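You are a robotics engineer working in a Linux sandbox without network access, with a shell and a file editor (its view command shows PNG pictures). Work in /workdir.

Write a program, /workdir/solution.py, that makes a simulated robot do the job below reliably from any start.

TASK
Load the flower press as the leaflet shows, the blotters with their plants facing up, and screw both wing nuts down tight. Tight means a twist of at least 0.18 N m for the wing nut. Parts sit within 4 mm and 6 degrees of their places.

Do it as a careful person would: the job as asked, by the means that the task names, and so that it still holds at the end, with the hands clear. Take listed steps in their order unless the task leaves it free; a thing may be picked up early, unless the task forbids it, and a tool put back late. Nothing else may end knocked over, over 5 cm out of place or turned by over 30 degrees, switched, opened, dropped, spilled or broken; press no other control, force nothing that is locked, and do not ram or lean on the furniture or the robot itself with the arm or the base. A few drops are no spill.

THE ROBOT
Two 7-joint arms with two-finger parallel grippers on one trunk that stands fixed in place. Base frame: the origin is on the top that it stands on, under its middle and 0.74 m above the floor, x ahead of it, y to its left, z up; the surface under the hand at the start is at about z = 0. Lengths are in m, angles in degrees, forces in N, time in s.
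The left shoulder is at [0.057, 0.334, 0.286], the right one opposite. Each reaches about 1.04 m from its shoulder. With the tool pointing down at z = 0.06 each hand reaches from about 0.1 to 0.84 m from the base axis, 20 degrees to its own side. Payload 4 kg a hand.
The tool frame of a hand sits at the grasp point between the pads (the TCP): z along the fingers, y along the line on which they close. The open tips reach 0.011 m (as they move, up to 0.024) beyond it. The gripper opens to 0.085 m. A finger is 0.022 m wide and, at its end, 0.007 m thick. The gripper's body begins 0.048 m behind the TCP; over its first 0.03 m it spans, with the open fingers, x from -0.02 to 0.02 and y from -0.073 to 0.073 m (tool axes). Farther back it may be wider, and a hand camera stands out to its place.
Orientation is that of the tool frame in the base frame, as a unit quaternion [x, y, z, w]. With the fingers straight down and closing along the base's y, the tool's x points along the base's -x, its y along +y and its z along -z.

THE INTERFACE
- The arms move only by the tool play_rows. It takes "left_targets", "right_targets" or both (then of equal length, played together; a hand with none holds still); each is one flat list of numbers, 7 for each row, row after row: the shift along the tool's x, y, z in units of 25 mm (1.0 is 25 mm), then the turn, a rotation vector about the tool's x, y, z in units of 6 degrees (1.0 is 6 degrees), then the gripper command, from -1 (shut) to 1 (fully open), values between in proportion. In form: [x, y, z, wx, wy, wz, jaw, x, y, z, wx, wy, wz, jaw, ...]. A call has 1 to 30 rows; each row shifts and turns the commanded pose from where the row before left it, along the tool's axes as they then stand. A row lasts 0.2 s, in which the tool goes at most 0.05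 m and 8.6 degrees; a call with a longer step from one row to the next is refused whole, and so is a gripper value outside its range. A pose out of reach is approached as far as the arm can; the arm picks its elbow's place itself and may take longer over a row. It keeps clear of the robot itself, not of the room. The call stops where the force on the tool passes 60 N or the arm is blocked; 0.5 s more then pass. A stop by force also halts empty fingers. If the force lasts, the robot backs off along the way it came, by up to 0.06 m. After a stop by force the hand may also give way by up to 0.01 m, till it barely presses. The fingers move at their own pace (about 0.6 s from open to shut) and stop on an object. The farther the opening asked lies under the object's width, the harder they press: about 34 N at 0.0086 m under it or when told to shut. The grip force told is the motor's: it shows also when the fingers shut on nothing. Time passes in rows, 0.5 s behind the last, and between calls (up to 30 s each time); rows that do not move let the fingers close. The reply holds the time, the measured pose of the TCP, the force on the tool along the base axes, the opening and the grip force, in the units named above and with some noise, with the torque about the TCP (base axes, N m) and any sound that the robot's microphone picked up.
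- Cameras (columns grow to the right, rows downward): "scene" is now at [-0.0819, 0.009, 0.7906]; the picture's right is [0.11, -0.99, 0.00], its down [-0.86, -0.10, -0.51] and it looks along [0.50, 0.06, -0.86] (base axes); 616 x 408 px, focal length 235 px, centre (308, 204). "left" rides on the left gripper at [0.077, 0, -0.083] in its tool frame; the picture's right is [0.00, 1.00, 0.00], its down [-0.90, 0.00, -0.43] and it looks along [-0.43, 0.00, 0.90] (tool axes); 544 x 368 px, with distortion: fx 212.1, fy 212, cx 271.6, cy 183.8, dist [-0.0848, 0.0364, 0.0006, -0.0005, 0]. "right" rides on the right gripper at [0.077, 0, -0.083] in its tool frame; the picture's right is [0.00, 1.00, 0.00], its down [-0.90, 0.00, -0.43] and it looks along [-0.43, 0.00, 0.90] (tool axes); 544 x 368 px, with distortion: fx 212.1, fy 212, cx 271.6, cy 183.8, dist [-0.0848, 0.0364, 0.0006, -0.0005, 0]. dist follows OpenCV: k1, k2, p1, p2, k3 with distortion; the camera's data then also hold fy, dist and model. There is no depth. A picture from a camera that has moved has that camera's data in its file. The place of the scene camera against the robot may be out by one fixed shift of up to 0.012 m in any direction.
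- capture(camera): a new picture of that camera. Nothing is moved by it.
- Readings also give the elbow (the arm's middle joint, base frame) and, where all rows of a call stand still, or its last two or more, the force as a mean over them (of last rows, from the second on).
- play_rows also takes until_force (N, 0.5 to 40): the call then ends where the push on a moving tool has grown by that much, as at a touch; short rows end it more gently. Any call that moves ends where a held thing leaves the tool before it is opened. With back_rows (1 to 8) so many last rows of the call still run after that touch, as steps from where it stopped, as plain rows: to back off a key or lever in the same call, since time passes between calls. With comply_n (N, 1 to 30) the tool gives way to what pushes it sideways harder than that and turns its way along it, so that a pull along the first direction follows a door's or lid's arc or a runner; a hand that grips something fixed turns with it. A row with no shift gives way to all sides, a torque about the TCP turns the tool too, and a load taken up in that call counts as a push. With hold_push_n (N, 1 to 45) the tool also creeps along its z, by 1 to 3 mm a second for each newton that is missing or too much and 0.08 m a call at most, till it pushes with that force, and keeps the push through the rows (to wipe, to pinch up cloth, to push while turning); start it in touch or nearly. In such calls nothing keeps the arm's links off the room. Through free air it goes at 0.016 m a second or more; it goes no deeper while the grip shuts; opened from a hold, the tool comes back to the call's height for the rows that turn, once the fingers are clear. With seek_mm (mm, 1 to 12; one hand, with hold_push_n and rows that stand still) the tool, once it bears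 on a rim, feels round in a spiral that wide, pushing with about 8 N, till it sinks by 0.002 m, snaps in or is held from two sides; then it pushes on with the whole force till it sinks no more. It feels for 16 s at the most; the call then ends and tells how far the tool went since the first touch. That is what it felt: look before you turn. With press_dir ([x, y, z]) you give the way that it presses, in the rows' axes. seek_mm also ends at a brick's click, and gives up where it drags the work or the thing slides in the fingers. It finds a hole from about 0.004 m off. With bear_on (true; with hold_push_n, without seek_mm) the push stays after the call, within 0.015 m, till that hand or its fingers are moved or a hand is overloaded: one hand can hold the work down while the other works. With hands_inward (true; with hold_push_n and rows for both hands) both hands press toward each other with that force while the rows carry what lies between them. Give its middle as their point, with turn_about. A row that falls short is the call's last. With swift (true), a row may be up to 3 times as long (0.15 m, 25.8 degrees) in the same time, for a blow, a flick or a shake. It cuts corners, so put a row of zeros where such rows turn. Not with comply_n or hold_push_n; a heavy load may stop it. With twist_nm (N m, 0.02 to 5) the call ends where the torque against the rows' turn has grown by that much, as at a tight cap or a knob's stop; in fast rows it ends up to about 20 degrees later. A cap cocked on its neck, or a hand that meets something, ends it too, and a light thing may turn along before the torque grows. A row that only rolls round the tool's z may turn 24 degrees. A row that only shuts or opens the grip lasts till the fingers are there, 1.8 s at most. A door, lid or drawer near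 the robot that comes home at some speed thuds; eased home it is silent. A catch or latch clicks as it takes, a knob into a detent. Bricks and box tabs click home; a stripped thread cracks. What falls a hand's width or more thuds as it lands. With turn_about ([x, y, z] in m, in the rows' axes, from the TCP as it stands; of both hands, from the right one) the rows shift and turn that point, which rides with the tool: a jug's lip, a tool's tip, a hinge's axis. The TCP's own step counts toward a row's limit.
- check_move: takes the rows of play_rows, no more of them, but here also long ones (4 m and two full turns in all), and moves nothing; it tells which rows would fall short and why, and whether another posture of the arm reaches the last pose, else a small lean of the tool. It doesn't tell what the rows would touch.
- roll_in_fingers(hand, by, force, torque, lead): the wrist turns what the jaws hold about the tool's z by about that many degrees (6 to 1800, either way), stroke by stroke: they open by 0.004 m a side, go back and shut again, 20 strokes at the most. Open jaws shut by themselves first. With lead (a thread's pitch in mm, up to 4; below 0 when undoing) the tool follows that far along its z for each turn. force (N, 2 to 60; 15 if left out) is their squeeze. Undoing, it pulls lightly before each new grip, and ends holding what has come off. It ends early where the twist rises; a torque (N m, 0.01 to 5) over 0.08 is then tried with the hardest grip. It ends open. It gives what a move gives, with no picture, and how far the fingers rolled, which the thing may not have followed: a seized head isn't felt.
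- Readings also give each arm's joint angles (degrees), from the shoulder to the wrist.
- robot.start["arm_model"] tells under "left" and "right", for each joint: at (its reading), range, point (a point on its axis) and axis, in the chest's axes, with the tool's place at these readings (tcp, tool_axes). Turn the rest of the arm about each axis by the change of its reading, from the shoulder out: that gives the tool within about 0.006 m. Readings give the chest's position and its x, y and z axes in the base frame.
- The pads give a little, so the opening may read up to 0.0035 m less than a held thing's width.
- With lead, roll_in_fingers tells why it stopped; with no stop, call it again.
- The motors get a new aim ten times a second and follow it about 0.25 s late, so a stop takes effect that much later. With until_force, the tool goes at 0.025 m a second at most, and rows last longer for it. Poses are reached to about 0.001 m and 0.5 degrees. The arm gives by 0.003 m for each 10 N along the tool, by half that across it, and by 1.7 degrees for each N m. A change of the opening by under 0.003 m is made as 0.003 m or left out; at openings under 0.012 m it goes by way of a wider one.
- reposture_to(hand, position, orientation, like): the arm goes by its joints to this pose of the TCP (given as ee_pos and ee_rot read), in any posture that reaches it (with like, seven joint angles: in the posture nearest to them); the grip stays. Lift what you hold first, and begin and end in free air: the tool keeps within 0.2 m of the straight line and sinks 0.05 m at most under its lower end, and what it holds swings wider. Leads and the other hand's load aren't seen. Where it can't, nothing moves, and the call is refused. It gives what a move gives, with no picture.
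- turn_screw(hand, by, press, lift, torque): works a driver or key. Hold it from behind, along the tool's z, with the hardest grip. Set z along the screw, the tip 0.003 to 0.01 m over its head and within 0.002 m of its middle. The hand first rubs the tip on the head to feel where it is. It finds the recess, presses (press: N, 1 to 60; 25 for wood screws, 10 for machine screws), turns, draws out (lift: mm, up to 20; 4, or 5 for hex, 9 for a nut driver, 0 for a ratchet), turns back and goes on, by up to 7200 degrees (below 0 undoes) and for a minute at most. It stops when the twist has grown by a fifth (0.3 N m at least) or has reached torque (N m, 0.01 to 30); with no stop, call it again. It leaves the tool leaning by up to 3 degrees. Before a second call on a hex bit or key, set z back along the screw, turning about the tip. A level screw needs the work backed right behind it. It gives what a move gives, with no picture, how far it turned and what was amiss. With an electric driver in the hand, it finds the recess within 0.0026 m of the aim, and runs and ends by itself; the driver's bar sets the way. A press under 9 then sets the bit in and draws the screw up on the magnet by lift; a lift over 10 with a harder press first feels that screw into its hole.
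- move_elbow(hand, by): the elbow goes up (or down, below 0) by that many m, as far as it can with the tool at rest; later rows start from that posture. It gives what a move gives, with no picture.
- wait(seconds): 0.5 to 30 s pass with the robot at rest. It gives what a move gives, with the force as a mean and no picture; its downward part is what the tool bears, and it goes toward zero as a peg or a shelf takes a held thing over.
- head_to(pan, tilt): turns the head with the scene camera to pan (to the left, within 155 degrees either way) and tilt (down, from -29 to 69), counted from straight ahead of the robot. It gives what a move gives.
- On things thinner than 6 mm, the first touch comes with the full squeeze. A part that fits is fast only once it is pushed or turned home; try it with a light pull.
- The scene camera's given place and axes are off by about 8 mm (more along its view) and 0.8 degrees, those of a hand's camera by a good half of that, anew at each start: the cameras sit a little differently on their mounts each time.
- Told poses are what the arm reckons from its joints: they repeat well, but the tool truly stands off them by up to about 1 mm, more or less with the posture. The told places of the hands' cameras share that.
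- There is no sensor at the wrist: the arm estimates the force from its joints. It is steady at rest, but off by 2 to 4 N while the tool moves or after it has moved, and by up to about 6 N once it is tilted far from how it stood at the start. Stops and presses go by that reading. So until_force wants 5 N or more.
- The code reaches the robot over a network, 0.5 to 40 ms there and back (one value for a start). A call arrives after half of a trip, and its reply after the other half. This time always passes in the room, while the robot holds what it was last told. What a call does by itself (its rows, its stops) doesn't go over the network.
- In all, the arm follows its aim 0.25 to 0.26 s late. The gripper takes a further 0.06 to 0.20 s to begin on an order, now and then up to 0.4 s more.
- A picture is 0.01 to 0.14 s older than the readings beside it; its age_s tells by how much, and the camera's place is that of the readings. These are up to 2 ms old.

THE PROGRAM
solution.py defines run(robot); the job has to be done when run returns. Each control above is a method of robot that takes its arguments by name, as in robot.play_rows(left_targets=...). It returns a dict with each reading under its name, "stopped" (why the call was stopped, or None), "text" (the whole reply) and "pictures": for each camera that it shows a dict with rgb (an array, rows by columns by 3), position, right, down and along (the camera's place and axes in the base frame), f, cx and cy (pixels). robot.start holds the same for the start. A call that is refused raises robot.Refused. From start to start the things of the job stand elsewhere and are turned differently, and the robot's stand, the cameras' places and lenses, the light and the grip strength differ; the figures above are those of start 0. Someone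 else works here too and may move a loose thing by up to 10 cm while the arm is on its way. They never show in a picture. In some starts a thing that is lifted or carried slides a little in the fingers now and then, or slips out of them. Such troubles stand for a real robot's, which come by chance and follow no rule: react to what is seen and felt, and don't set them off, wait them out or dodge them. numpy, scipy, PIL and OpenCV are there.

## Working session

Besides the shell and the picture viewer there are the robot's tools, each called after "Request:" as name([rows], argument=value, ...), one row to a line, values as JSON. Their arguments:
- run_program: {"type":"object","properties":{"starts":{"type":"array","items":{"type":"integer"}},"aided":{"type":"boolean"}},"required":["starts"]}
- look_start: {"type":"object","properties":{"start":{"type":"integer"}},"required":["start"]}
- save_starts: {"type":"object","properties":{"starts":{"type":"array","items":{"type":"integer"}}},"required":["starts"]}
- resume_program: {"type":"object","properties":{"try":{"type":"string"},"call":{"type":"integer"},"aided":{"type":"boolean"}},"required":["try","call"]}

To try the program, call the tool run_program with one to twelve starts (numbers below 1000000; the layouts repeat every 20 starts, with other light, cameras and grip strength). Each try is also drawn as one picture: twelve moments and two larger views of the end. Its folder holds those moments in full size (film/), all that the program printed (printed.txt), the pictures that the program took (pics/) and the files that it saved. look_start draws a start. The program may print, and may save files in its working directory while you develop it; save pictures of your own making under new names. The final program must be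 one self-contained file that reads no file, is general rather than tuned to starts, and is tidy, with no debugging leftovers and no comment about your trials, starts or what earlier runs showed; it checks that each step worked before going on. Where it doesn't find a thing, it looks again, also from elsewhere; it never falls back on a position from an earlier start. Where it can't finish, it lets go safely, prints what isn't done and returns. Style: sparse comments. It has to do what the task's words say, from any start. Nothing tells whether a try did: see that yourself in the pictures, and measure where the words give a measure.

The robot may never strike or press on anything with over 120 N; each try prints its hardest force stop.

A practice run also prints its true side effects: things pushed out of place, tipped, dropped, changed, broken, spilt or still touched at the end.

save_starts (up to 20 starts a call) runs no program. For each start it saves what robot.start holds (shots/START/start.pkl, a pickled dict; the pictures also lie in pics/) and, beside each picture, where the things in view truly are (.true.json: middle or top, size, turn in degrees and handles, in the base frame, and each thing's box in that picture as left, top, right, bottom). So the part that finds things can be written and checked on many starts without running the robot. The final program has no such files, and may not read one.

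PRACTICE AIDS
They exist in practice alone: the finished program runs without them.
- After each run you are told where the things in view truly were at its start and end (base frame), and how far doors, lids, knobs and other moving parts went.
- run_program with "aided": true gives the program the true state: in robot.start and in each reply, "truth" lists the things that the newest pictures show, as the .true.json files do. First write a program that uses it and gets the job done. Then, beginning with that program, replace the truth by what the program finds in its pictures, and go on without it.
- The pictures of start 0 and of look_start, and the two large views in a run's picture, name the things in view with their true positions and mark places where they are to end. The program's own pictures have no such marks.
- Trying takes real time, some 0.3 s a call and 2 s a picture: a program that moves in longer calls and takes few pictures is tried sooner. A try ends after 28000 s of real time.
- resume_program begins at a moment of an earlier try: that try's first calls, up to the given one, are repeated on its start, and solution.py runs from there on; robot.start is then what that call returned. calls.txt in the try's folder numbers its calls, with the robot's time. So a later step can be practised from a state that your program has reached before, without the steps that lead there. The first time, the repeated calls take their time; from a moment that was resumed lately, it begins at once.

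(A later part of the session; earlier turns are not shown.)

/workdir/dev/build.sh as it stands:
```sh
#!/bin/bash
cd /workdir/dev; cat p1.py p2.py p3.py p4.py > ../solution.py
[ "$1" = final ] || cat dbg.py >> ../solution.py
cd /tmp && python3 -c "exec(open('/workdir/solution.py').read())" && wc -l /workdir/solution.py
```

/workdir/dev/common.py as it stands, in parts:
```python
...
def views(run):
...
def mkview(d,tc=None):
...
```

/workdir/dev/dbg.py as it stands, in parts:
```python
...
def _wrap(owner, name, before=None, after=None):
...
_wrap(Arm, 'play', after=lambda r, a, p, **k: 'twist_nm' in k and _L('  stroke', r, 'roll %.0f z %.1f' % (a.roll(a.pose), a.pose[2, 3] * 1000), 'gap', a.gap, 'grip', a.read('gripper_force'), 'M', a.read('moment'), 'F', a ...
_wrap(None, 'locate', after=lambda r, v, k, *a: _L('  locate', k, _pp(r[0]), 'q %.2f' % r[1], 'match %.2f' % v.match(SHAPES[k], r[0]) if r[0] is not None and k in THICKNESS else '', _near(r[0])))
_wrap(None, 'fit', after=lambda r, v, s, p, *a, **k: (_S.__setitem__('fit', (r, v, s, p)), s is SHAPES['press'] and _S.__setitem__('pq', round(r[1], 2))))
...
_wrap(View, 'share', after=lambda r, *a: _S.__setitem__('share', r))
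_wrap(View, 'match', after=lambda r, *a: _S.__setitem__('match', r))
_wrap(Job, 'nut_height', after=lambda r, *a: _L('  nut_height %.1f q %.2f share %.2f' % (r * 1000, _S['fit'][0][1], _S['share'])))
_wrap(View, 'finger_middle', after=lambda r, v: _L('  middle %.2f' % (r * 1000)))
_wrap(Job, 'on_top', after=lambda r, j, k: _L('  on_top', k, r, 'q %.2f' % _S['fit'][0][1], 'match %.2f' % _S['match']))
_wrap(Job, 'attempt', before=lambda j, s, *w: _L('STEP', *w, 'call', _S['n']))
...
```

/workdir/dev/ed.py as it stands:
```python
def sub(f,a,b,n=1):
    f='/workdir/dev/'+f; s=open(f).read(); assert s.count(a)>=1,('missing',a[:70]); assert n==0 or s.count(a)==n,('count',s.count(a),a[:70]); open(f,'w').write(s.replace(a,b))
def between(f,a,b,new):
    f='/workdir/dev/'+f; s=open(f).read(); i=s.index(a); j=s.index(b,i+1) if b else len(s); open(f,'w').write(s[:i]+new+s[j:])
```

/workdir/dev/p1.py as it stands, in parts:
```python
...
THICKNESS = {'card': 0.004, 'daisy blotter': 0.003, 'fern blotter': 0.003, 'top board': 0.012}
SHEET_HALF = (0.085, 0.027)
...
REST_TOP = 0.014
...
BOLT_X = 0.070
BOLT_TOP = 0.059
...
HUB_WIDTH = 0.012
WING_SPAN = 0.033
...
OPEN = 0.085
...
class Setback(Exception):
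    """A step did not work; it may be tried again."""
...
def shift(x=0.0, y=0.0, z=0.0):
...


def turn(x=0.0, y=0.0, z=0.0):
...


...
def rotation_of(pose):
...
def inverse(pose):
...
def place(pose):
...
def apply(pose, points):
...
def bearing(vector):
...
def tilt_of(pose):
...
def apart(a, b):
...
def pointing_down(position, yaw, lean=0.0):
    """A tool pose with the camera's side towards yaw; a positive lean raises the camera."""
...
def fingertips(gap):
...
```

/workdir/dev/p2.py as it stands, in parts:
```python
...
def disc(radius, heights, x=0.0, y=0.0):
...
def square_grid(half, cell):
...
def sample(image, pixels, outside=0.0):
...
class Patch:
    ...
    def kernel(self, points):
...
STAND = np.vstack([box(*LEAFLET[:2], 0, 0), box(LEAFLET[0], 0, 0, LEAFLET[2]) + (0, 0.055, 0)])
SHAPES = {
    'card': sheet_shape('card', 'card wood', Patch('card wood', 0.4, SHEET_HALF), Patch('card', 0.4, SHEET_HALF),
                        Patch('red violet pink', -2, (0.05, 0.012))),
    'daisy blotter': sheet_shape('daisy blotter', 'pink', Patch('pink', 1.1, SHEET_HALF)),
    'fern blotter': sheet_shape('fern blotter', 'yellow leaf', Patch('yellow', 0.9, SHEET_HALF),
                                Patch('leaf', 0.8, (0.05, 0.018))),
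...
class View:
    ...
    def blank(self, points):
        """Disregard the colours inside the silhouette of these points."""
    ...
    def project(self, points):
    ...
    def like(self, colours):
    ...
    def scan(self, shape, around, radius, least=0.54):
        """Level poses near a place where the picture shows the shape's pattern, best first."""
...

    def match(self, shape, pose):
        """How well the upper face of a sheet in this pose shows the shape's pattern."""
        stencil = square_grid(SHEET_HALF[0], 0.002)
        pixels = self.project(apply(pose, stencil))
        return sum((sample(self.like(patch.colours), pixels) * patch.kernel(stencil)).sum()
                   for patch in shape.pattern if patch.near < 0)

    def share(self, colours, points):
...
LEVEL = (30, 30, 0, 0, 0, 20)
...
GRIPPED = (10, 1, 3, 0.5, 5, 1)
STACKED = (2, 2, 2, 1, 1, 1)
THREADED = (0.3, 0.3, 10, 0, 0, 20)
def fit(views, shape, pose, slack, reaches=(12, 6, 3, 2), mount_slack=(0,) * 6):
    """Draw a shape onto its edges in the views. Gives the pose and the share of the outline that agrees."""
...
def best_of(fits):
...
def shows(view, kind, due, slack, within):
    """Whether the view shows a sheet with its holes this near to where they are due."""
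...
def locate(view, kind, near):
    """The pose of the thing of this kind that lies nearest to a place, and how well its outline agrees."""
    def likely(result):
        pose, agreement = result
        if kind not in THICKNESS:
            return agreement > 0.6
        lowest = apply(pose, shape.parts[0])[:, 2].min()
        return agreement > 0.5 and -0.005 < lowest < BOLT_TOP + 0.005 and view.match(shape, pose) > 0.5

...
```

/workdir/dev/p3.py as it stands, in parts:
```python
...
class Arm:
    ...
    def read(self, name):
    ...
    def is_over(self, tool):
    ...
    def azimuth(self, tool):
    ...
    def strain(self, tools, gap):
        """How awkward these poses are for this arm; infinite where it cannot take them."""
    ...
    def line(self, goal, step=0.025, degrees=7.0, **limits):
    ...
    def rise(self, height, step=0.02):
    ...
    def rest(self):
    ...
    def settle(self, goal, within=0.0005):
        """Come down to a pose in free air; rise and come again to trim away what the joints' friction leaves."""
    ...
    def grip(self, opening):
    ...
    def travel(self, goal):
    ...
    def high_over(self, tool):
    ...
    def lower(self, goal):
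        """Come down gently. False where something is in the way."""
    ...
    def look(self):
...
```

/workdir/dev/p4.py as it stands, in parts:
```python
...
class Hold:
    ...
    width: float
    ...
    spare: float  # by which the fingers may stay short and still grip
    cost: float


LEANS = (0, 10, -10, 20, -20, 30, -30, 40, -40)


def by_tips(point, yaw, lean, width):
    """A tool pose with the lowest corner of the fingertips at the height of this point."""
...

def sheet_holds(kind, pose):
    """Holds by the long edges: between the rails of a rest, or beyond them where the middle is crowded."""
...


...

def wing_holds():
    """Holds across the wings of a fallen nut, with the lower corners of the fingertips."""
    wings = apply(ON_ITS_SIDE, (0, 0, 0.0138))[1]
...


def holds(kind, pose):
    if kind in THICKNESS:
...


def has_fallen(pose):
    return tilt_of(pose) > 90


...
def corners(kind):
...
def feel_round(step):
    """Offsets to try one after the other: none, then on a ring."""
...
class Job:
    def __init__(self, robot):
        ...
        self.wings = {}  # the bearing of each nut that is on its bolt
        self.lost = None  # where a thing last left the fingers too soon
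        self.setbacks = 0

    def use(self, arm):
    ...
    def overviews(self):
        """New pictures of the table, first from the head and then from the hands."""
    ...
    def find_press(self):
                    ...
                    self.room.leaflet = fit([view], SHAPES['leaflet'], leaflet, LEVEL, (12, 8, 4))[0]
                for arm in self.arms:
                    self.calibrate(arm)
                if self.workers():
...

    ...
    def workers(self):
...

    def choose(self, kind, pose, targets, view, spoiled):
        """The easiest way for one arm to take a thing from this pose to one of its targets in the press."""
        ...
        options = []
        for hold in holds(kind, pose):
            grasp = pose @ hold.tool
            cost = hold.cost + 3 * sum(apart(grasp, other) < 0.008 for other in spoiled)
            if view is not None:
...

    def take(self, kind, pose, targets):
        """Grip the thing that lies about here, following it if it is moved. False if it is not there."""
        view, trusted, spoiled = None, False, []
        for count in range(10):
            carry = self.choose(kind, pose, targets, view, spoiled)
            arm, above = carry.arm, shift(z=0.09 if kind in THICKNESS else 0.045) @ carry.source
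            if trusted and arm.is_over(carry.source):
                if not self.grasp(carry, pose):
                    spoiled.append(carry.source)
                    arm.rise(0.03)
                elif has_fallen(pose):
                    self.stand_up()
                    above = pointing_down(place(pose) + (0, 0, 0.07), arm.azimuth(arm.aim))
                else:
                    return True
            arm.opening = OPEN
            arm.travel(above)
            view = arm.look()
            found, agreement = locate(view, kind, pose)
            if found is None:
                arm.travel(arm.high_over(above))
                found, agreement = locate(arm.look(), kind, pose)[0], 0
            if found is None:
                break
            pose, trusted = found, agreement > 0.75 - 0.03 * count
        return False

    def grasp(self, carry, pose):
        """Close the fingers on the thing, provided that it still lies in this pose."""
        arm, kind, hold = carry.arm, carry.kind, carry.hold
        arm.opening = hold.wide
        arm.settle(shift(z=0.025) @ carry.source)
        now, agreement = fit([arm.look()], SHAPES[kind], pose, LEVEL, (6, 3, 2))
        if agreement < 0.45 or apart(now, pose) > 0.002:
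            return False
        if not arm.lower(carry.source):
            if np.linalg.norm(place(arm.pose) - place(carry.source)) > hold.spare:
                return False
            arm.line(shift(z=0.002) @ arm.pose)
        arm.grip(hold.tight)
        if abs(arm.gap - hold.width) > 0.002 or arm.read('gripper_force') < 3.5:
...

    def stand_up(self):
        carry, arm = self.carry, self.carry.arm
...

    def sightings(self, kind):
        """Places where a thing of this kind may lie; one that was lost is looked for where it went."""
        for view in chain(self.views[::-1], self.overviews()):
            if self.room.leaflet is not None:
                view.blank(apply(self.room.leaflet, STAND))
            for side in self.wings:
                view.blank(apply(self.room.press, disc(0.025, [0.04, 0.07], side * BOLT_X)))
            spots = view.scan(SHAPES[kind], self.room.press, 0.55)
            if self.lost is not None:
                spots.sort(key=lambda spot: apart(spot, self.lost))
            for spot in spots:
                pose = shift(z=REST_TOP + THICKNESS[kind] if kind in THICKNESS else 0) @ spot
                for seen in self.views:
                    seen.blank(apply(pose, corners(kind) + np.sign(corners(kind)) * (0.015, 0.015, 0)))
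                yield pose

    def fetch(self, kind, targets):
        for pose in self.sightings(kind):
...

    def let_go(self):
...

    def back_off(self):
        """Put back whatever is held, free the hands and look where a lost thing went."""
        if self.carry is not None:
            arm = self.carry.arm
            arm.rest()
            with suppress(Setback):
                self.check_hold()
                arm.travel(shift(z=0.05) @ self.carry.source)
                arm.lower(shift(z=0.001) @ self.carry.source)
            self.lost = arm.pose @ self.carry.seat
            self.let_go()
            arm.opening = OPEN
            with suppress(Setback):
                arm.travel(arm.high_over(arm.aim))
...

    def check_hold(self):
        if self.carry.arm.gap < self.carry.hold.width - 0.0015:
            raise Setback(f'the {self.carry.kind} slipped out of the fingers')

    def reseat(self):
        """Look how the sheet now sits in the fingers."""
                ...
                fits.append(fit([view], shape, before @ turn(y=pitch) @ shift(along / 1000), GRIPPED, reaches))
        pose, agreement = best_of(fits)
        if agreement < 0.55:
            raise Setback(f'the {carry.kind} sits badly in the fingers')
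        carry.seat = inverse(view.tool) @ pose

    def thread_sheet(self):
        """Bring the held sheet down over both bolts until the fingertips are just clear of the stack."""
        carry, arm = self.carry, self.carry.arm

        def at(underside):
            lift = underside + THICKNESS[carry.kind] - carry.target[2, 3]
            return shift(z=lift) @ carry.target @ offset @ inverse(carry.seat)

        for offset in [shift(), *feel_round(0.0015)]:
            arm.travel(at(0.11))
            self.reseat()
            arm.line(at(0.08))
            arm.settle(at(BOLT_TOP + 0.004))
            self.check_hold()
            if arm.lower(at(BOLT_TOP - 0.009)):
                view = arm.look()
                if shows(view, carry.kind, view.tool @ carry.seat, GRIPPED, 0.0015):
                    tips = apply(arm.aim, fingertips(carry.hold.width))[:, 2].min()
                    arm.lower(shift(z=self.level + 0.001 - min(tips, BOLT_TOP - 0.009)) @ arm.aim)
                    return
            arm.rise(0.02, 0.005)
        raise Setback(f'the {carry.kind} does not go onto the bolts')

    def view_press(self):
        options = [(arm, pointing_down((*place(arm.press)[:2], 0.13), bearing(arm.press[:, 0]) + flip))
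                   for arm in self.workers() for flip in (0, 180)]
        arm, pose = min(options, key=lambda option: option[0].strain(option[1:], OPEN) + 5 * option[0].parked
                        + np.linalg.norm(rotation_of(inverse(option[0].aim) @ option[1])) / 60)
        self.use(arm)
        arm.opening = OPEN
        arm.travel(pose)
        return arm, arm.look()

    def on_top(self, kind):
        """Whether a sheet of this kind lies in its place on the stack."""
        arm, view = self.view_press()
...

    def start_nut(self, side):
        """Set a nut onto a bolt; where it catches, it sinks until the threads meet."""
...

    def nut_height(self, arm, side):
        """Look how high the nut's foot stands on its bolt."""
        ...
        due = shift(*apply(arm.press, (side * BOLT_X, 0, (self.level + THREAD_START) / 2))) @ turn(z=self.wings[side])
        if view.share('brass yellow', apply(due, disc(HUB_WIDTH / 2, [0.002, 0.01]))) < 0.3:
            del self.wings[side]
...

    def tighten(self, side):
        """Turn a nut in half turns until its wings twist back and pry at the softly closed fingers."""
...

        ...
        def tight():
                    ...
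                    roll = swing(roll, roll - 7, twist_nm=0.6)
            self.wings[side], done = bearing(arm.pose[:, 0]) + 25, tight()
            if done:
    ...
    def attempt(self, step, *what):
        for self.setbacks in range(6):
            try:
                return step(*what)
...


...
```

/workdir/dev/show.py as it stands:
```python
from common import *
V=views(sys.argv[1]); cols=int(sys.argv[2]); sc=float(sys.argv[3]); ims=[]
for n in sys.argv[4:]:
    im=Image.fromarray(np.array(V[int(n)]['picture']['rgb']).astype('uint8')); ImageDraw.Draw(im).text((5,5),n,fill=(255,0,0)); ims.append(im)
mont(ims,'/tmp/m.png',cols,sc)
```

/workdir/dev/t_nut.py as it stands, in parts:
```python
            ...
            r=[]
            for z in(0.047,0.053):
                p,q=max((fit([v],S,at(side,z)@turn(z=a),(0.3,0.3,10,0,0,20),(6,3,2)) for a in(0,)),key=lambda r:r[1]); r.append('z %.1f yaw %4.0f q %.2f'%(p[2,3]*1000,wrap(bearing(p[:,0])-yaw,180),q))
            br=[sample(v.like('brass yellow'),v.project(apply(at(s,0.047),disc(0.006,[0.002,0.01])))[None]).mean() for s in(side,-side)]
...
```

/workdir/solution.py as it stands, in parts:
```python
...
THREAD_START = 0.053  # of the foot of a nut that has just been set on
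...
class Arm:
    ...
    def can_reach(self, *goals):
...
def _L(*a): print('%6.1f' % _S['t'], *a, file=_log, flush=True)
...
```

View /tmp/m.png

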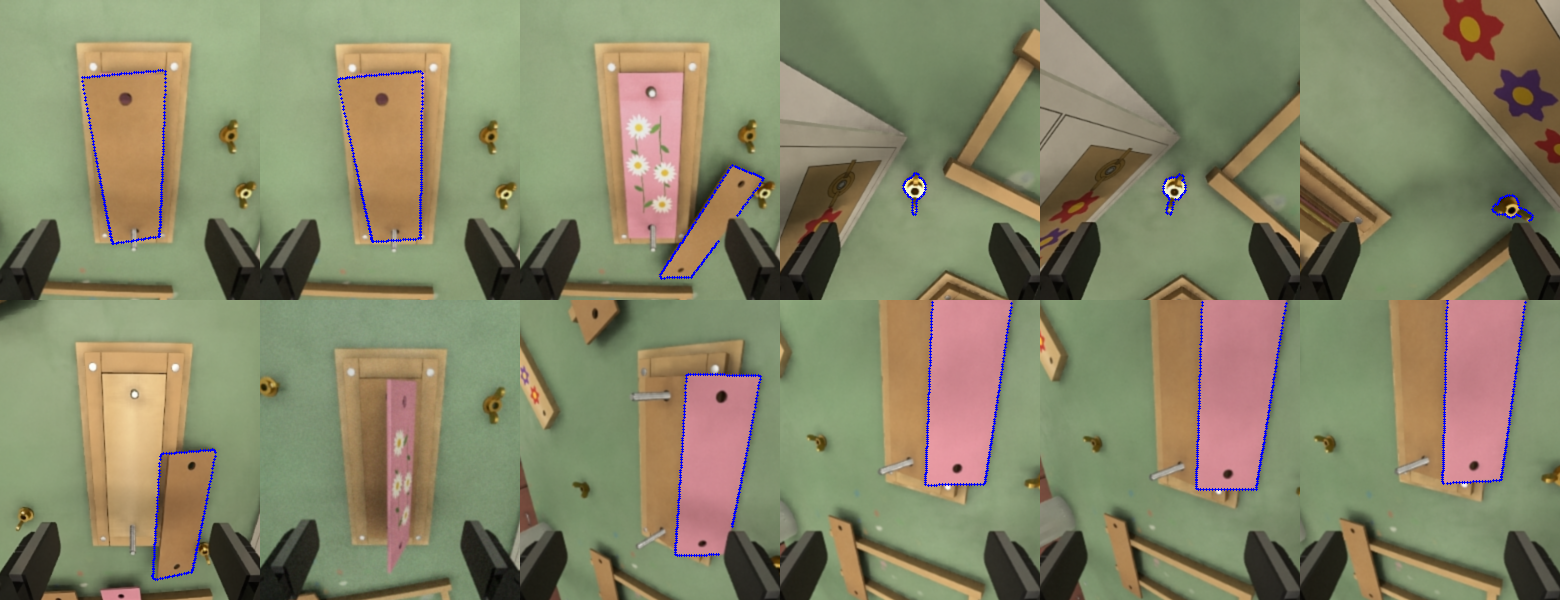

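```bash
cd /workdir/dev; python3 - <<'E'
from ed import *
sub('p2.py','''    def match(self, shape, pose):
        """How well the upper face of a sheet in this pose shows the shape's pattern."""
        stencil = square_grid(SHEET_HALF[0], 0.002)
        pixels = self.project(apply(pose, stencil))
        return sum((sample(self.like(patch.colours), pixels) * patch.kernel(stencil)).sum()
                   for patch in shape.pattern if patch.near < 0)
''','''    def matches(self, kind, pose):
        """Whether a sheet in this pose has the colours of this kind, with its picture facing up."""
        stencil = square_grid(SHEET_HALF[0], 0.002)
        pixels = self.project(apply(pose, stencil))
        score = sum((sample(self.like(patch.colours), pixels) * patch.kernel(stencil)).sum()
                    for patch in SHAPES[kind].pattern if patch.near < 0)
        hues = sample(self.logs, self.project(apply(pose, stencil * (0.5, 0.2, 0)))) @ (1, -1, 0)
        return score > 0.52 and (kind == 'card' or hues.std() > 0.05)
''')
sub('p2.py','view.match(shape, pose) > 0.5','view.matches(kind, pose)')
sub('p4.py','''    cost: float


LEANS''','''    cost: float

    def holds_at(self, gap):
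        return max((self.width + self.tight) / 2, self.width - 0.0035) < gap < self.width + 0.002


LEANS''')
between('p4.py','def sheet_holds(','def wing_holds(','''def sheet_holds(kind, pose, floor):
    """Holds by the long edges: between the rails of a rest, or beyond them where the middle is crowded."""
    width, depth = 2 * SHEET_HALF[1], min(THICKNESS[kind] + 0.0045, 0.011)
    squeeze = 0.0045 if kind == 'top board' else 0.003
    for along, yaw, lean in product((0, 12, -12, 24, -24, 40, -40, 72, -72), (0, 180), LEANS):
        tool = by_tips((along / 1000, 0, -depth), yaw, lean, width)
        lowest = min(apply(pose @ tool, fingertips(gap))[:, 2].min() for gap in (width, width + 0.006))
        lift = max(floor + 0.0003 - lowest, 0)
        firm = lift == 0 and tilt_of(pose) < 3
        yield Hold(shift(z=lift) @ tool, width, width + 0.006, width - squeeze, max(0.005 - lift, 0.002),
                   abs(lean) / 15 + min((along / 30) ** 2, 4) * (1 if firm else 4))


def nut_holds():
    """Holds by the hub, or else across the wings."""
    for yaw, lean in product((0, 180, 90, 270), LEANS):
        back = apply(turn(z=yaw), (0.008 * lean / 40, 0, 0))
        if yaw % 180 == 0:
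            tool = by_tips(back + (0, 0, 0.003), yaw, lean, HUB_WIDTH)
            yield Hold(tool, HUB_WIDTH, 0.024, 0.0, 0.0025, abs(lean) / 15)
        else:
            tool = by_tips(back + (0, 0, 0.006), yaw, lean, WING_SPAN)
            yield Hold(tool, WING_SPAN, WING_SPAN + 0.008, WING_SPAN - 0.007, 0.004, abs(lean) / 15 + 3)


''')
sub('p4.py','def wing_holds():','def fallen_nut_holds():')
sub('p4.py','"""Holds across the wings of a fallen nut, with','"""Holds across the wings, with')
between('p4.py','def holds(','def has_fallen(','''def holds(kind, pose, floor):
    if kind in THICKNESS:
        return sheet_holds(kind, pose, floor)
    return fallen_nut_holds() if has_fallen(pose) else nut_holds()


''')
sub('p4.py','for hold in holds(kind, pose):','for hold in holds(kind, pose, self.level if apart(pose, self.room.press) < 0.02 else 0):')
sub('p4.py','def choose(self, kind, pose, targets, view, spoiled):','def choose(self, kind, pose, targets, view):')
sub('p4.py','for other in spoiled)','for other in self.spoiled)')
between('p4.py','    def take(','    def stand_up(','''    def take(self, kind, pose, targets):
        """Lift the thing that lies about here, following it if it is moved. False if it is not there."""
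        view, agreement = None, 0
        for count in range(10):
            carry = self.choose(kind, pose, targets, view)
            arm, above = carry.arm, shift(z=0.09 if kind in THICKNESS else 0.045) @ carry.source
            if agreement > 0.75 - 0.03 * count and (arm.is_over(carry.source) or count > 3):
                if not self.grasp(carry, pose):
                    self.spoiled.append(carry.source)
                    arm.rise(0.03)
                elif has_fallen(pose):
                    self.stand_up()
                    above = pointing_down(place(pose) + (0, 0, 0.07), arm.azimuth(arm.aim))
                else:
                    return True
            arm.opening = OPEN
            arm.travel(above)
            view = arm.look()
            found, agreement = locate(view, kind, pose)
            if found is None:
                arm.travel(arm.high_over(above))
                found, _ = locate(arm.look(), kind, pose)
            if found is None:
                break
            pose = found
        return False

    def grasp(self, carry, pose):
        """Close the fingers on the thing and lift it, provided that it still lies in this pose."""
        arm, kind, hold = carry.arm, carry.kind, carry.hold
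        if not arm.is_over(carry.source):
            arm.travel(shift(z=0.06) @ carry.source)
        arm.opening = hold.wide
        arm.settle(shift(z=0.025) @ carry.source)
        now, agreement = fit([arm.look()], SHAPES[kind], pose, LEVEL, (3, 3, 2))
        if agreement < 0.5 or apart(now, pose) > 0.002:
            return False
        if not arm.lower(carry.source):
            if np.linalg.norm(place(arm.pose) - place(carry.source)) > hold.spare:
                return False
            arm.line(shift(z=0.0005) @ arm.pose)
        arm.grip(hold.tight)
        if not hold.holds_at(arm.gap) or arm.read('gripper_force') < 3.5:
            arm.grip(min(max(hold.wide, arm.gap + 0.006), OPEN))
            return False
        carry.seat = inverse(arm.pose) @ pose
        carry.seat[1, 3] = 0
        self.carry, arm.load = carry, apply(carry.seat, corners(kind))
        arm.rise(0.03, 0.006)
        self.check_hold()
        return True

''')
between('p4.py','    def sightings(','    def fetch(','''    def sightings(self, kind):
        """Places where a thing of this kind may lie, beginning where the last one went astray."""
        if self.astray is not None:
            yield shift(*place(self.astray)[:2], 0.045) @ turn(z=bearing(self.astray[:, 0]))
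        for view in chain(self.views[::-1], self.overviews()):
            if self.room.leaflet is not None:
                view.blank(apply(self.room.leaflet, STAND))
            for side in self.wings:
                view.blank(apply(self.room.press, disc(0.025, [0.04, 0.07], side * BOLT_X)))
            for spot in view.scan(SHAPES[kind], self.room.press, 0.55):
                pose = shift(z=REST_TOP + THICKNESS[kind] if kind in THICKNESS else 0) @ spot
                for seen in self.views:
                    seen.blank(apply(pose, corners(kind) + np.sign(corners(kind)) * (0.015, 0.015, 0)))
                yield pose

''')
sub('p4.py','''        self.lost = None  # where a thing last left the fingers too soon
''','''        self.astray = None  # where a thing was left that is not in its place
        self.spoiled = []  # grasps that failed in this step
''')
sub('p4.py','''                    self.lost = None
''','''                    self.astray = None
''')
between('p4.py','    def back_off(','        for arm in self.arms:\n            if arm.pose','''    def back_off(self):
        """Put back whatever is held and free the hands."""
        if self.carry is not None:
            arm = self.carry.arm
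            arm.rest()
            with suppress(Setback):
                self.check_hold()
                arm.travel(shift(z=0.05) @ self.carry.source)
                arm.lower(shift(z=0.001) @ self.carry.source)
                self.spoiled.append(self.carry.source)
            self.astray = arm.pose @ self.carry.seat
            self.let_go()
''')
sub('p4.py','if self.carry.arm.gap < self.carry.hold.width - 0.0015:','if not self.carry.hold.holds_at(self.carry.arm.gap):')
between('p4.py','        pose, agreement = best_of(fits)','    def start_nut(','''        pose, agreement = best_of(fits)
        carry.seat = inverse(view.tool) @ pose
        if agreement < 0.55 or (np.abs(rotation_of(carry.hold.tool @ carry.seat)) > (4, 14, 2.5)).any():
            raise Setback(f'the {carry.kind} sits badly in the fingers')

    def sits_still(self):
        view = self.carry.arm.look()
        self.check_hold()
        return shows(view, self.carry.kind, view.tool @ self.carry.seat, GRIPPED, 0.0015)

    def thread_sheet(self):
        """Bring the held sheet down over both bolts until the fingertips are just clear of the stack."""
        carry, arm = self.carry, self.carry.arm

        def at(underside):
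            lift = underside + THICKNESS[carry.kind] - carry.target[2, 3]
            return shift(z=lift) @ carry.target @ offset @ inverse(carry.seat)

        for count, offset in enumerate([shift(), *feel_round(0.0015)]):
            arm.rise(max(0.11 - (arm.aim @ carry.seat)[2, 3], 0.02), 0.015)
            self.reseat()
            arm.travel(at(BOLT_TOP + 0.015))
            if not (count or self.sits_still()):
                continue
            arm.settle(at(BOLT_TOP + 0.004))
            self.check_hold()
            if arm.lower(at(BOLT_TOP - 0.009)) and self.sits_still():
                tips = apply(arm.aim, fingertips(carry.hold.width))[:, 2].min()
                arm.lower(shift(z=self.level + 0.001 - min(tips, BOLT_TOP - 0.009)) @ arm.aim)
                return
            arm.rise(0.02, 0.005)
        raise Setback(f'the {carry.kind} does not go onto the bolts')

    def on_top(self, kind):
        """Whether a sheet of this kind lies in its place on the stack; in doubt, seen from a second side."""
        options = []
        for arm, flip in product(self.workers(), (0, 180)):
            pose = pointing_down((*place(arm.press)[:2], 0.13), bearing(arm.press[:, 0]) + flip)
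            way = np.linalg.norm(rotation_of(inverse(arm.aim) @ pose)) / 60
            options.append((arm.strain([pose], OPEN) + 5 * arm.parked + way, arm, pose))
        options.sort(key=lambda option: option[0])
        for _, arm, pose in options[:2 if options[1][0] < np.inf else 1]:
            self.use(arm)
            arm.opening = OPEN
            arm.travel(pose)
            view, due = arm.look(), arm.press @ shift(z=self.level + THICKNESS[kind])
            if not view.matches(kind, due):
                break
            if shows(view, kind, due, STACKED, 0.0035):
                return True
        return False

    def lay(self, kind):
        if not (self.setbacks and self.on_top(kind)):
            self.fetch(kind, [shift(z=self.level + THICKNESS[kind]) @ turn(z=flip) for flip in (0, 180)])
            self.thread_sheet()
            self.let_go()
            if not self.on_top(kind):
                self.astray = self.room.press
                raise Setback(f'the {kind} does not lie in its place')
        self.level += THICKNESS[kind]

''')
sub('p4.py','''        for self.setbacks in range(6):
''','''        self.spoiled, self.astray = [], None
        for self.setbacks in range(6):
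''')
between('p4.py','''        if view.share('brass yellow', apply(due''','    def tighten(','''        pose, agreement = fit([view], SHAPES['wing nut'], due, THREADED, (3, 3, 2))
        if agreement < 0.6 and view.share('brass yellow', apply(due, disc(HUB_WIDTH / 2, [0.002, 0.01]))) < 0.3:
            del self.wings[side]
            raise Setback('the wing nut is not on its bolt')
        return pose[2, 3]

''')
sub('dbg.py',"""_wrap(View, 'match', after=lambda r, *a: _S.__setitem__('match', r))
""","")
sub('dbg.py',""", 'match %.2f' % _S['match']""","")
sub('dbg.py',""" 'match %.2f' % v.match(SHAPES[k], r[0]) if r[0] is not None and k in THICKNESS else '',""","")
sub('dbg.py',"""q %.2f share %.2f' % (r * 1000, _S['fit'][0][1], _S['share'])""","""q %.2f' % (r * 1000, _S['fit'][0][1])""")
sub('t_nut.py','(6,3,2))','(3,3,2))'); sub('t_nut.py','for z in(0.047,0.053):','for s,z in((side,0.05),(-side,0.05)):'); sub('t_nut.py','at(side,z)@','at(s,z)@');sub('t_nut.py','+20','+25')
E
./build.sh; python3 t_nut.py
cat > t_hue.py <<'E'
from common import *
import re,collections
D=collections.defaultdict(list)
for f in sorted(glob.glob('/workdir/runs/01[678]_*/log.txt'))+['/workdir/runs/021_start14/log.txt']:
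    run=f.split('/')[-2]; V=views(run); c=0
    for l in open(f):
        m=re.search(r' look (\d+)',l)
        if m: n=int(m[1])
        m=re.search(r'locate ([a-z ]+) \((\S+) (\S+) (\S+) yaw (\S+)',l)
        if m and m[1] in THICKNESS and m[1]!='card' and c<12:
            c+=1; v=mkview(V[n]); p=shift(*[float(m[i])/1000 for i in(2,3,4)])@turn(z=float(m[5]))
            D[m[1],'tilt 14' in l].append((sample(v.logs, v.project(apply(p, square_grid(.085,.002) * (0.5, 0.2, 0)))) @ (1, -1, 0)).std())
for k,v in D.items(): print(k,len(v),(np.percentile(v,[0,10,50,90,100])*100))
E
python3 t_hue.py
```

```text
1296 /workdir/solution.py
017_start10 45 -1 ['z 45.4 yaw    7 q 0.76', 'z 49.5 yaw    7 q 0.29'] [0.72 0.12]
017_start10 48 1 ['z 52.6 yaw    1 q 0.17', 'z 59.5 yaw  -20 q 0.52'] [0.25 0.53]
017_start10 53 1 ['z 45.3 yaw  -12 q 0.48', 'z 46.2 yaw   15 q 0.81'] [0.63 0.58]
017_start13 49 -1 ['z 46.6 yaw    8 q 0.86', 'z 49.9 yaw   -1 q 0.10'] [0.57 0.  ]
017_start13 53 1 ['z 47.8 yaw    6 q 0.91', 'z 46.5 yaw   12 q 0.49'] [0.71 0.57]
017_start18 43 -1 ['z 46.3 yaw    7 q 0.98', 'z 52.4 yaw    1 q 0.19'] [0.69 0.01]
017_start18 48 1 ['z 45.0 yaw    6 q 0.74', 'z 49.5 yaw   -1 q 0.24'] [0.65 0.39]
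017_start5 58 -1 ['z 46.6 yaw    3 q 0.95', 'z 51.3 yaw    8 q 0.17'] [0.64 0.02]
017_start5 63 1 ['z 45.7 yaw    4 q 0.93', 'z 46.8 yaw   -2 q 0.66'] [0.6  0.54]
017_start6 45 -1 ['z 46.0 yaw    9 q 0.87', 'z 54.6 yaw   -2 q 0.21'] [0.5  0.13]
017_start6 51 1 ['z 45.1 yaw   10 q 0.62', 'z 46.9 yaw  -28 q 0.91'] [0.55 0.6 ]
017_start8 66 -1 ['z 46.2 yaw    4 q 0.80', 'z 49.2 yaw   -7 q 0.25'] [0.67 0.02]
017_start8 71 1 ['z 45.9 yaw    4 q 0.95', 'z 46.8 yaw   13 q 0.79'] [0.63 0.53]
017_start9 50 -1 ['z 46.5 yaw    4 q 0.88', 'z 59.2 yaw   18 q 0.40'] [0.47 0.  ]
017_start9 55 1 ['z 45.9 yaw    2 q 0.62', 'z 46.6 yaw  -16 q 0.97'] [0.48 0.55]
('daisy blotter', False) 21 [ 7.23  9.87 12.26 14.26 14.47]
('fern blotter', False) 33 [ 5.68  7.31  8.26 10.86 11.44]
('top board', False) 19 [25.54 27.49 30.35 31.9  33.43]
('daisy blotter', True) 9 [ 0.4   0.59  0.76  3.74 14.66]
```

```bash
cd /workdir/dev; python3 - <<'E'
from ed import *
sub('p2.py','hues.std() > 0.05','hues.std() > 0.03')
sub('p4.py','[:, 0]) + 25, tight()','[:, 0]) + 28, tight()')
E
cat > nuttest.py <<'E'
import random as _rd
_nh = nut_holds
def _test(robot):
    global nut_holds
    j = Job(robot); j.attempt(j.find_press); _rd.seed(float(robot.start['pictures']['scene']['f']))
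    for side in (-1, 1):
        c = j.fetch('wing nut', [shift(side * BOLT_X, 0, THREAD_START) @ turn(z=y) for y in range(0, 360, 30)]); a = c.arm
        for s in (75, -75, 60, -60):
            t = shift(z=0.07) @ c.source @ turn(x=s)
            if a.strain([t], 0.03) < 3 and a.can_reach(t): break
        a.travel(t); a.grip(0.05); a.line(shift(z=0.07) @ c.source); a.grip(0); j.back_off(); _L('DROPPED')
        if side == 1: nut_holds = lambda: [h for h in _nh() if h.width > 0.02]
        for j.setbacks in range(2):
            try: j.start_nut(side); j.wings[side] += 0; _L('HEIGHT', j.nut_height(a if not a.parked else [b for b in j.arms if b is not a][0], side)); break
            except Setback as e: print(e); j.back_off()
_run = _test
E
./build.sh && cat nuttest.py >> ../solution.py
```

```text
1296 /workdir/solution.py
```

Request:
run_program(starts=[19,7], aided=true)

```text
start 19: the program ran to its end; ended at 341 s after 261 calls; force stops 0; side effects: none; picture: runs/022_start19/film.png
truly, at the start (base frame, m): corrugated card middle [0.198, 0.246, 0.016], turned -87.0 degrees; daisy blotter middle [0.272, -0.241, 0.016], turned -111.0 degrees; corrugated card middle [0.356, -0.274, 0.016], turned -111.0 degrees; fern blotter middle [0.287, 0.251, 0.016], turned -87.0 degrees; corrugated card middle [0.188, -0.209, 0.016], turned -111.0 degrees; press top board middle [0.411, 0.233, 0.02], turned -79.0 degrees; wing nut middle [0.446, 0.109, 0.009], turned -152.0 degrees; wing nut middle [0.428, -0.049, 0.009], turned 134.0 degrees; flower press leaflet middle [0.588, 0.004, 0.133], turned -89.0 degrees; press bottom board middle [0.33, 0.01, 0.032], turned -90.0 degrees; sheet rest middle [0.272, -0.241, 0.007], turned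 -111.0 degrees; sheet rest middle [0.287, 0.251, 0.007], turned -87.0 degrees; six-sided mold tube middle [0.295, -0.43, 0.038], turned -98.0 degrees; round mold tube middle [0.4, -0.47, 0.038], turned -90.0 degrees; square mold tube middle [0.305, -0.515, 0.038], turned -78.0 degrees
truly, at the end (base frame, m): corrugated card middle [0.198, 0.246, 0.016], turned -87.0 degrees; daisy blotter middle [0.272, -0.241, 0.016], turned -111.0 degrees; corrugated card middle [0.356, -0.274, 0.016], turned -111.0 degrees; fern blotter middle [0.287, 0.251, 0.016], turned -87.0 degrees; corrugated card middle [0.188, -0.209, 0.016], turned -111.0 degrees; press top board middle [0.411, 0.233, 0.02], turned -79.0 degrees; wing nut middle [0.407, 0.042, 0.006], turned 21.0 degrees; wing nut middle [0.33, -0.06, 0.062], turned -150.0 degrees; press bottom board middle [0.33, 0.01, 0.032], turned -90.0 degrees; flower press leaflet middle [0.588, 0.004, 0.133], turned -89.0 degrees; sheet rest middle [0.287, 0.251, 0.007], turned -87.0 degrees; ark mast middle [0.1, 0.625, 0.068], turned -90.0 degrees; mast stand middle [0.1, 0.625, 0.011], turned -90.0 degrees; cabin roof middle [0.215, 0.68, 0.027], turned -90.0 degrees; purple peg doll middle [-0.03, 0.655, 0.027], turned -180.0 degrees; blue peg doll middle [-0.03, 0.735, 0.027], turned -180.0 degrees
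Traceback (most recent call last):
  File "solution.py", line 1294, in run
    try: _run(_Robot(robot))
         ~~~~^^^^^^^^^^^^^^^
  File "solution.py", line 1303, in _test
    c = j.fetch('wing nut', [shift(side * BOLT_X, 0, THREAD_START) @ turn(z=y) for y in range(0, 360, 30)]); a = c.arm
  File "solution.py", line 1028, in fetch
    raise Setback(f'no {kind} is to be seen within reach')
<run_path>.Setback: no wing nut is to be seen within reach

t 341.0 calls 261 pics 37

start 7: the program ran to its end; ended at 306 s after 223 calls; force stops 0; side effects: none; picture: runs/022_start7/film.png
truly, at the start (base frame, m): corrugated card middle [0.169, 0.312, 0.016], turned -80.0 degrees; daisy blotter middle [0.336, -0.156, 0.016], turned -109.0 degrees; corrugated card middle [0.421, -0.186, 0.016], turned -109.0 degrees; fern blotter middle [0.257, 0.328, 0.016], turned -80.0 degrees; corrugated card middle [0.251, -0.126, 0.016], turned -109.0 degrees; press top board middle [0.346, 0.344, 0.02], turned -80.0 degrees; wing nut middle [0.193, 0.09, 0.009], turned -67.0 degrees; flower press leaflet middle [0.592, 0.121, 0.133], turned -91.0 degrees; sheet rest middle [0.336, -0.156, 0.007], turned -109.0 degrees; press bottom board middle [0.33, 0.11, 0.032], turned -90.0 degrees; round mold tube middle [0.4, -0.37, 0.038], turned -90.0 degrees; sheet rest middle [0.257, 0.328, 0.007], turned -80.0 degrees; six-sided mold tube middle [0.295, -0.33, 0.038], turned -98.0 degrees
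truly, at the end (base frame, m): corrugated card middle [0.169, 0.312, 0.016], turned -80.0 degrees; daisy blotter middle [0.336, -0.156, 0.016], turned -109.0 degrees; corrugated card middle [0.421, -0.186, 0.016], turned -109.0 degrees; fern blotter middle [0.257, 0.328, 0.016], turned -80.0 degrees; corrugated card middle [0.251, -0.126, 0.016], turned -109.0 degrees; press top board middle [0.346, 0.344, 0.02], turned -80.0 degrees; wing nut middle [0.034, 0.064, 0.009], turned -46.0 degrees; wing nut middle [0.33, 0.04, 0.062], turned 60.0 degrees; ark mast middle [0.1, 0.725, 0.068], turned -90.0 degrees; round mold tube middle [0.4, -0.37, 0.038], turned -90.0 degrees; square mold tube middle [0.305, -0.415, 0.038], turned -78.0 degrees; six-sided mold tube middle [0.295, -0.33, 0.038], turned -98.0 degrees; mast stand middle [0.1, 0.725, 0.011], turned -90.0 degrees; purple peg doll middle [-0.03, 0.755, 0.027], turned 180.0 degrees; cabin roof middle [0.215, 0.78, 0.027], turned -90.0 degrees; blue peg doll middle [-0.03, 0.835, 0.027], turned 180.0 degrees
Traceback (most recent call last):
  File "solution.py", line 1294, in run
    try: _run(_Robot(robot))
         ~~~~^^^^^^^^^^^^^^^
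  File "solution.py", line 1303, in _test
    c = j.fetch('wing nut', [shift(side * BOLT_X, 0, THREAD_START) @ turn(z=y) for y in range(0, 360, 30)]); a = c.arm
  File "solution.py", line 1028, in fetch
    raise Setback(f'no {kind} is to be seen within reach')
<run_path>.Setback: no wing nut is to be seen within reach

t 306.4 calls 223 pics 32
```

```bash
cd /workdir/dev; for s in 19 7; do ./L 022_start$s "DROPPED|locate|grip 0.0(27|26|00)|lower False|grasp wing|HEIGHT|SETB|Error" 150 | head -30; echo; done
```

```text
 103.6 locate wing nut (446.5 110.0 0.0 yaw 28.5 tilt 0.0) q 0.88 TRUE wing nut [0.446, 0.109, 0.009] yaw -152.0 tilt 0 z [0.0, 0.018]
 108.5 locate wing nut (446.4 109.8 0.0 yaw 27.4 tilt 0.0) q 0.95 TRUE wing nut [0.446, 0.109, 0.009] yaw -152.0 tilt 0 z [0.0, 0.018]
 117.1 grip 0.0000 0.0125 30.5
 118.7 grasp wing nut True q 0.96 [0.2 0.33 0. 0. 0. 0.37]
 129.1 grip 0.0000 0.0 23.7
 133.5 DROPPED
 136.6 locate wing nut (409.7 34.6 9.0 yaw -158.0 tilt 115.0) q 0.67 TRUE wing nut [0.407, 0.042, 0.006] yaw 21.0 tilt 118 z [-0.007, 0.018]
 136.6 SETBACK in choose the wing nut is out of reach
 136.6 SETBACK in take the wing nut is out of reach
 141.9 locate wing nut (429.1 -48.2 0.0 yaw 134.6 tilt 0.0) q 0.88 TRUE wing nut [0.428, -0.049, 0.009] yaw 134.0 tilt 0 z [0.0, 0.018]
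 147.0 locate wing nut (428.5 -48.2 0.0 yaw 134.6 tilt 0.0) q 0.90 TRUE wing nut [0.428, -0.049, 0.009] yaw 134.0 tilt 0 z [0.0, 0.018]
 157.9 grip 0.0000 0.0125 30.0
 159.6 grasp wing nut True q 0.82 [-0.7 -0.12 0. 0. 0. 0.04]
 172.2 HEIGHT 0.03986342693462101
 203.5 locate wing nut (410.2 33.4 9.0 yaw -159.5 tilt 115.0) q 0.80 TRUE wing nut [0.407, 0.042, 0.006] yaw 21.0 tilt 118 z [-0.007, 0.018]
 203.5 SETBACK in choose the wing nut is out of reach
 203.5 SETBACK in take the wing nut is out of reach
 217.2 locate wing nut (410.3 33.4 9.0 yaw -158.3 tilt 115.0) q 0.80 TRUE wing nut [0.407, 0.042, 0.006] yaw 21.0 tilt 118 z [-0.007, 0.018]
 217.2 SETBACK in choose the wing nut is out of reach
 217.2 SETBACK in take the wing nut is out of reach
 232.1 locate wing nut (410.2 33.5 9.0 yaw -158.8 tilt 115.0) q 0.78 TRUE wing nut [0.407, 0.042, 0.006] yaw 21.0 tilt 118 z [-0.007, 0.018]
 232.1 SETBACK in choose the wing nut is out of reach
 232.1 SETBACK in take the wing nut is out of reach
 245.6 locate wing nut (410.6 33.6 9.0 yaw -158.3 tilt 115.0) q 0.82 TRUE wing nut [0.407, 0.042, 0.006] yaw 21.0 tilt 118 z [-0.007, 0.018]
 245.6 SETBACK in choose the wing nut is out of reach
 245.6 SETBACK in take the wing nut is out of reach
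 277.2 locate wing nut (410.1 34.7 9.0 yaw -159.7 tilt 115.0) q 0.79 TRUE wing nut [0.407, 0.042, 0.006] yaw 21.0 tilt 118 z [-0.007, 0.018]
 277.2 SETBACK in choose the wing nut is out of reach
 277.2 SETBACK in take the wing nut is out of reach
 293.0 locate wing nut (410.0 34.8 9.0 yaw -160.1 tilt 115.0) q 0.79 TRUE wing nut [0.407, 0.042, 0.006] yaw 21.0 tilt 118 z [-0.007, 0.018]

 111.2 locate wing nut (192.6 89.9 0.0 yaw 112.6 tilt 0.0) q 0.77 TRUE wing nut [0.193, 0.09, 0.009] yaw -67.0 tilt 0 z [0.0, 0.018]
 118.6 locate wing nut (191.8 91.1 0.0 yaw 112.9 tilt 0.0) q 0.98 TRUE wing nut [0.193, 0.09, 0.009] yaw -67.0 tilt 0 z [0.0, 0.018]
 126.0 grasp wing nut False q 0.00 [-0. 0. 0. 0. 0. -0.]
 130.5 locate wing nut (144.4 108.2 0.0 yaw 112.1 tilt 0.0) q 0.78 TRUE wing nut [0.145, 0.107, 0.009] yaw -69.0 tilt 0 z [0.0, 0.018]
 135.0 locate wing nut (144.2 108.3 0.0 yaw 111.0 tilt 0.0) q 0.98 TRUE wing nut [0.145, 0.107, 0.009] yaw -69.0 tilt 0 z [0.0, 0.018]
 143.7 grip 0.0000 0.0124 43.5
 145.4 grasp wing nut True q 0.85 [-0.18 -0.23 0. 0. 0. 0.37]
 156.0 grip 0.0000 0.0 35.8
 160.7 DROPPED
 163.7 locate wing nut (245.7 73.8 0.0 yaw 70.3 tilt 0.0) q 0.82 TRUE wing nut [0.246, 0.074, 0.009] yaw 76.0 tilt 0 z [0.0, 0.018]
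 168.8 locate wing nut (245.1 74.7 0.0 yaw 76.2 tilt 0.0) q 1.00 TRUE wing nut [0.246, 0.074, 0.009] yaw 76.0 tilt 0 z [0.0, 0.018]
 179.8 grip 0.0000 0.0124 43.9
 181.5 grasp wing nut True q 0.88 [-0.12 -0.24 0. 0. 0. -1.03]
 198.0 HEIGHT 0.036580718096488746
 204.3 locate wing nut None q 0.00 
 209.1 locate wing nut None q 0.00 
 224.5 SETBACK in choose the wing nut is out of reach
 224.5 SETBACK in take the wing nut is out of reach
 226.4 SETBACK in choose the wing nut is out of reach
 226.4 SETBACK in take the wing nut is out of reach
 254.5 SETBACK in choose the wing nut is out of reach
 254.5 SETBACK in take the wing nut is out of reach
 279.1 SETBACK in choose the wing nut is out of reach
 279.1 SETBACK in take the wing nut is out of reach
 284.6 SETBACK in choose the wing nut is out of reach
 284.6 SETBACK in take the wing nut is out of reach
 292.7 SETBACK in choose the wing nut is out of reach
 292.7 SETBACK in take the wing nut is out of reach
```

```bash
cd /workdir/dev; ./S 022_start7 198 300 150 | grep -E "look|choose (l|r)" | sed -E 's/ gap.*//' | head -8; ./L 018_start7 "locate wing" 120;  ./S 022_start19 200 204 100 | grep look; python3 show.py 022_start7 3 1 22 23 24 25 26 27
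```

```text
 198.0 look 18 right (330.1 41.2 139.1 yaw 60.3 lean 0.2)
 198.0 choose right for (240.9 68.4 0.0 yaw 0.0 tilt 0.0) grasp (238.7 68.4 28.8 yaw 0.0 lean 10.0) roll -73 give roll -2 cost 0.7
 204.3 look 19 right (238.3 68.7 73.0 yaw -0.0 lean 10.2)
 209.1 look 20 right (238.6 68.1 329.4 yaw -6.8 lean 0.2)
 236.5 look 23 left (370.5 77.5 329.9 yaw -38.9 lean 0.0)
 242.1 look 24 left (509.3 296.3 330.6 yaw -4.2 lean 0.1)
 248.8 look 25 left (182.9 -104.0 330.6 yaw -74.2 lean 0.3)
 254.5 look 26 left (510.0 -36.7 330.2 yaw -39.3 lean 0.3)
 355.4 locate wing nut (192.4 90.0 0.0 yaw 113.7 tilt 0.0) q 0.87 TRUE wing nut [0.193, 0.09, 0.009] yaw -67.0 tilt 0 z 
 362.4 locate wing nut (192.2 90.2 0.0 yaw 113.1 tilt 0.0) q 0.93 TRUE wing nut [0.193, 0.09, 0.009] yaw -67.0 tilt 0 z 
 643.0 locate wing nut (245.6 74.4 0.0 yaw 76.1 tilt 0.0) q 0.79 TRUE wing nut [0.246, 0.074, 0.009] yaw 76.0 tilt 0 z [
 648.9 locate wing nut (244.9 74.2 0.0 yaw 76.6 tilt 0.0) q 0.88 TRUE wing nut [0.246, 0.074, 0.009] yaw 76.0 tilt 0 z [
 203.5 look 20 left (408.8 39.5 73.0 yaw 0.1 lean 0.1) gap 0.0848 call 154 
```

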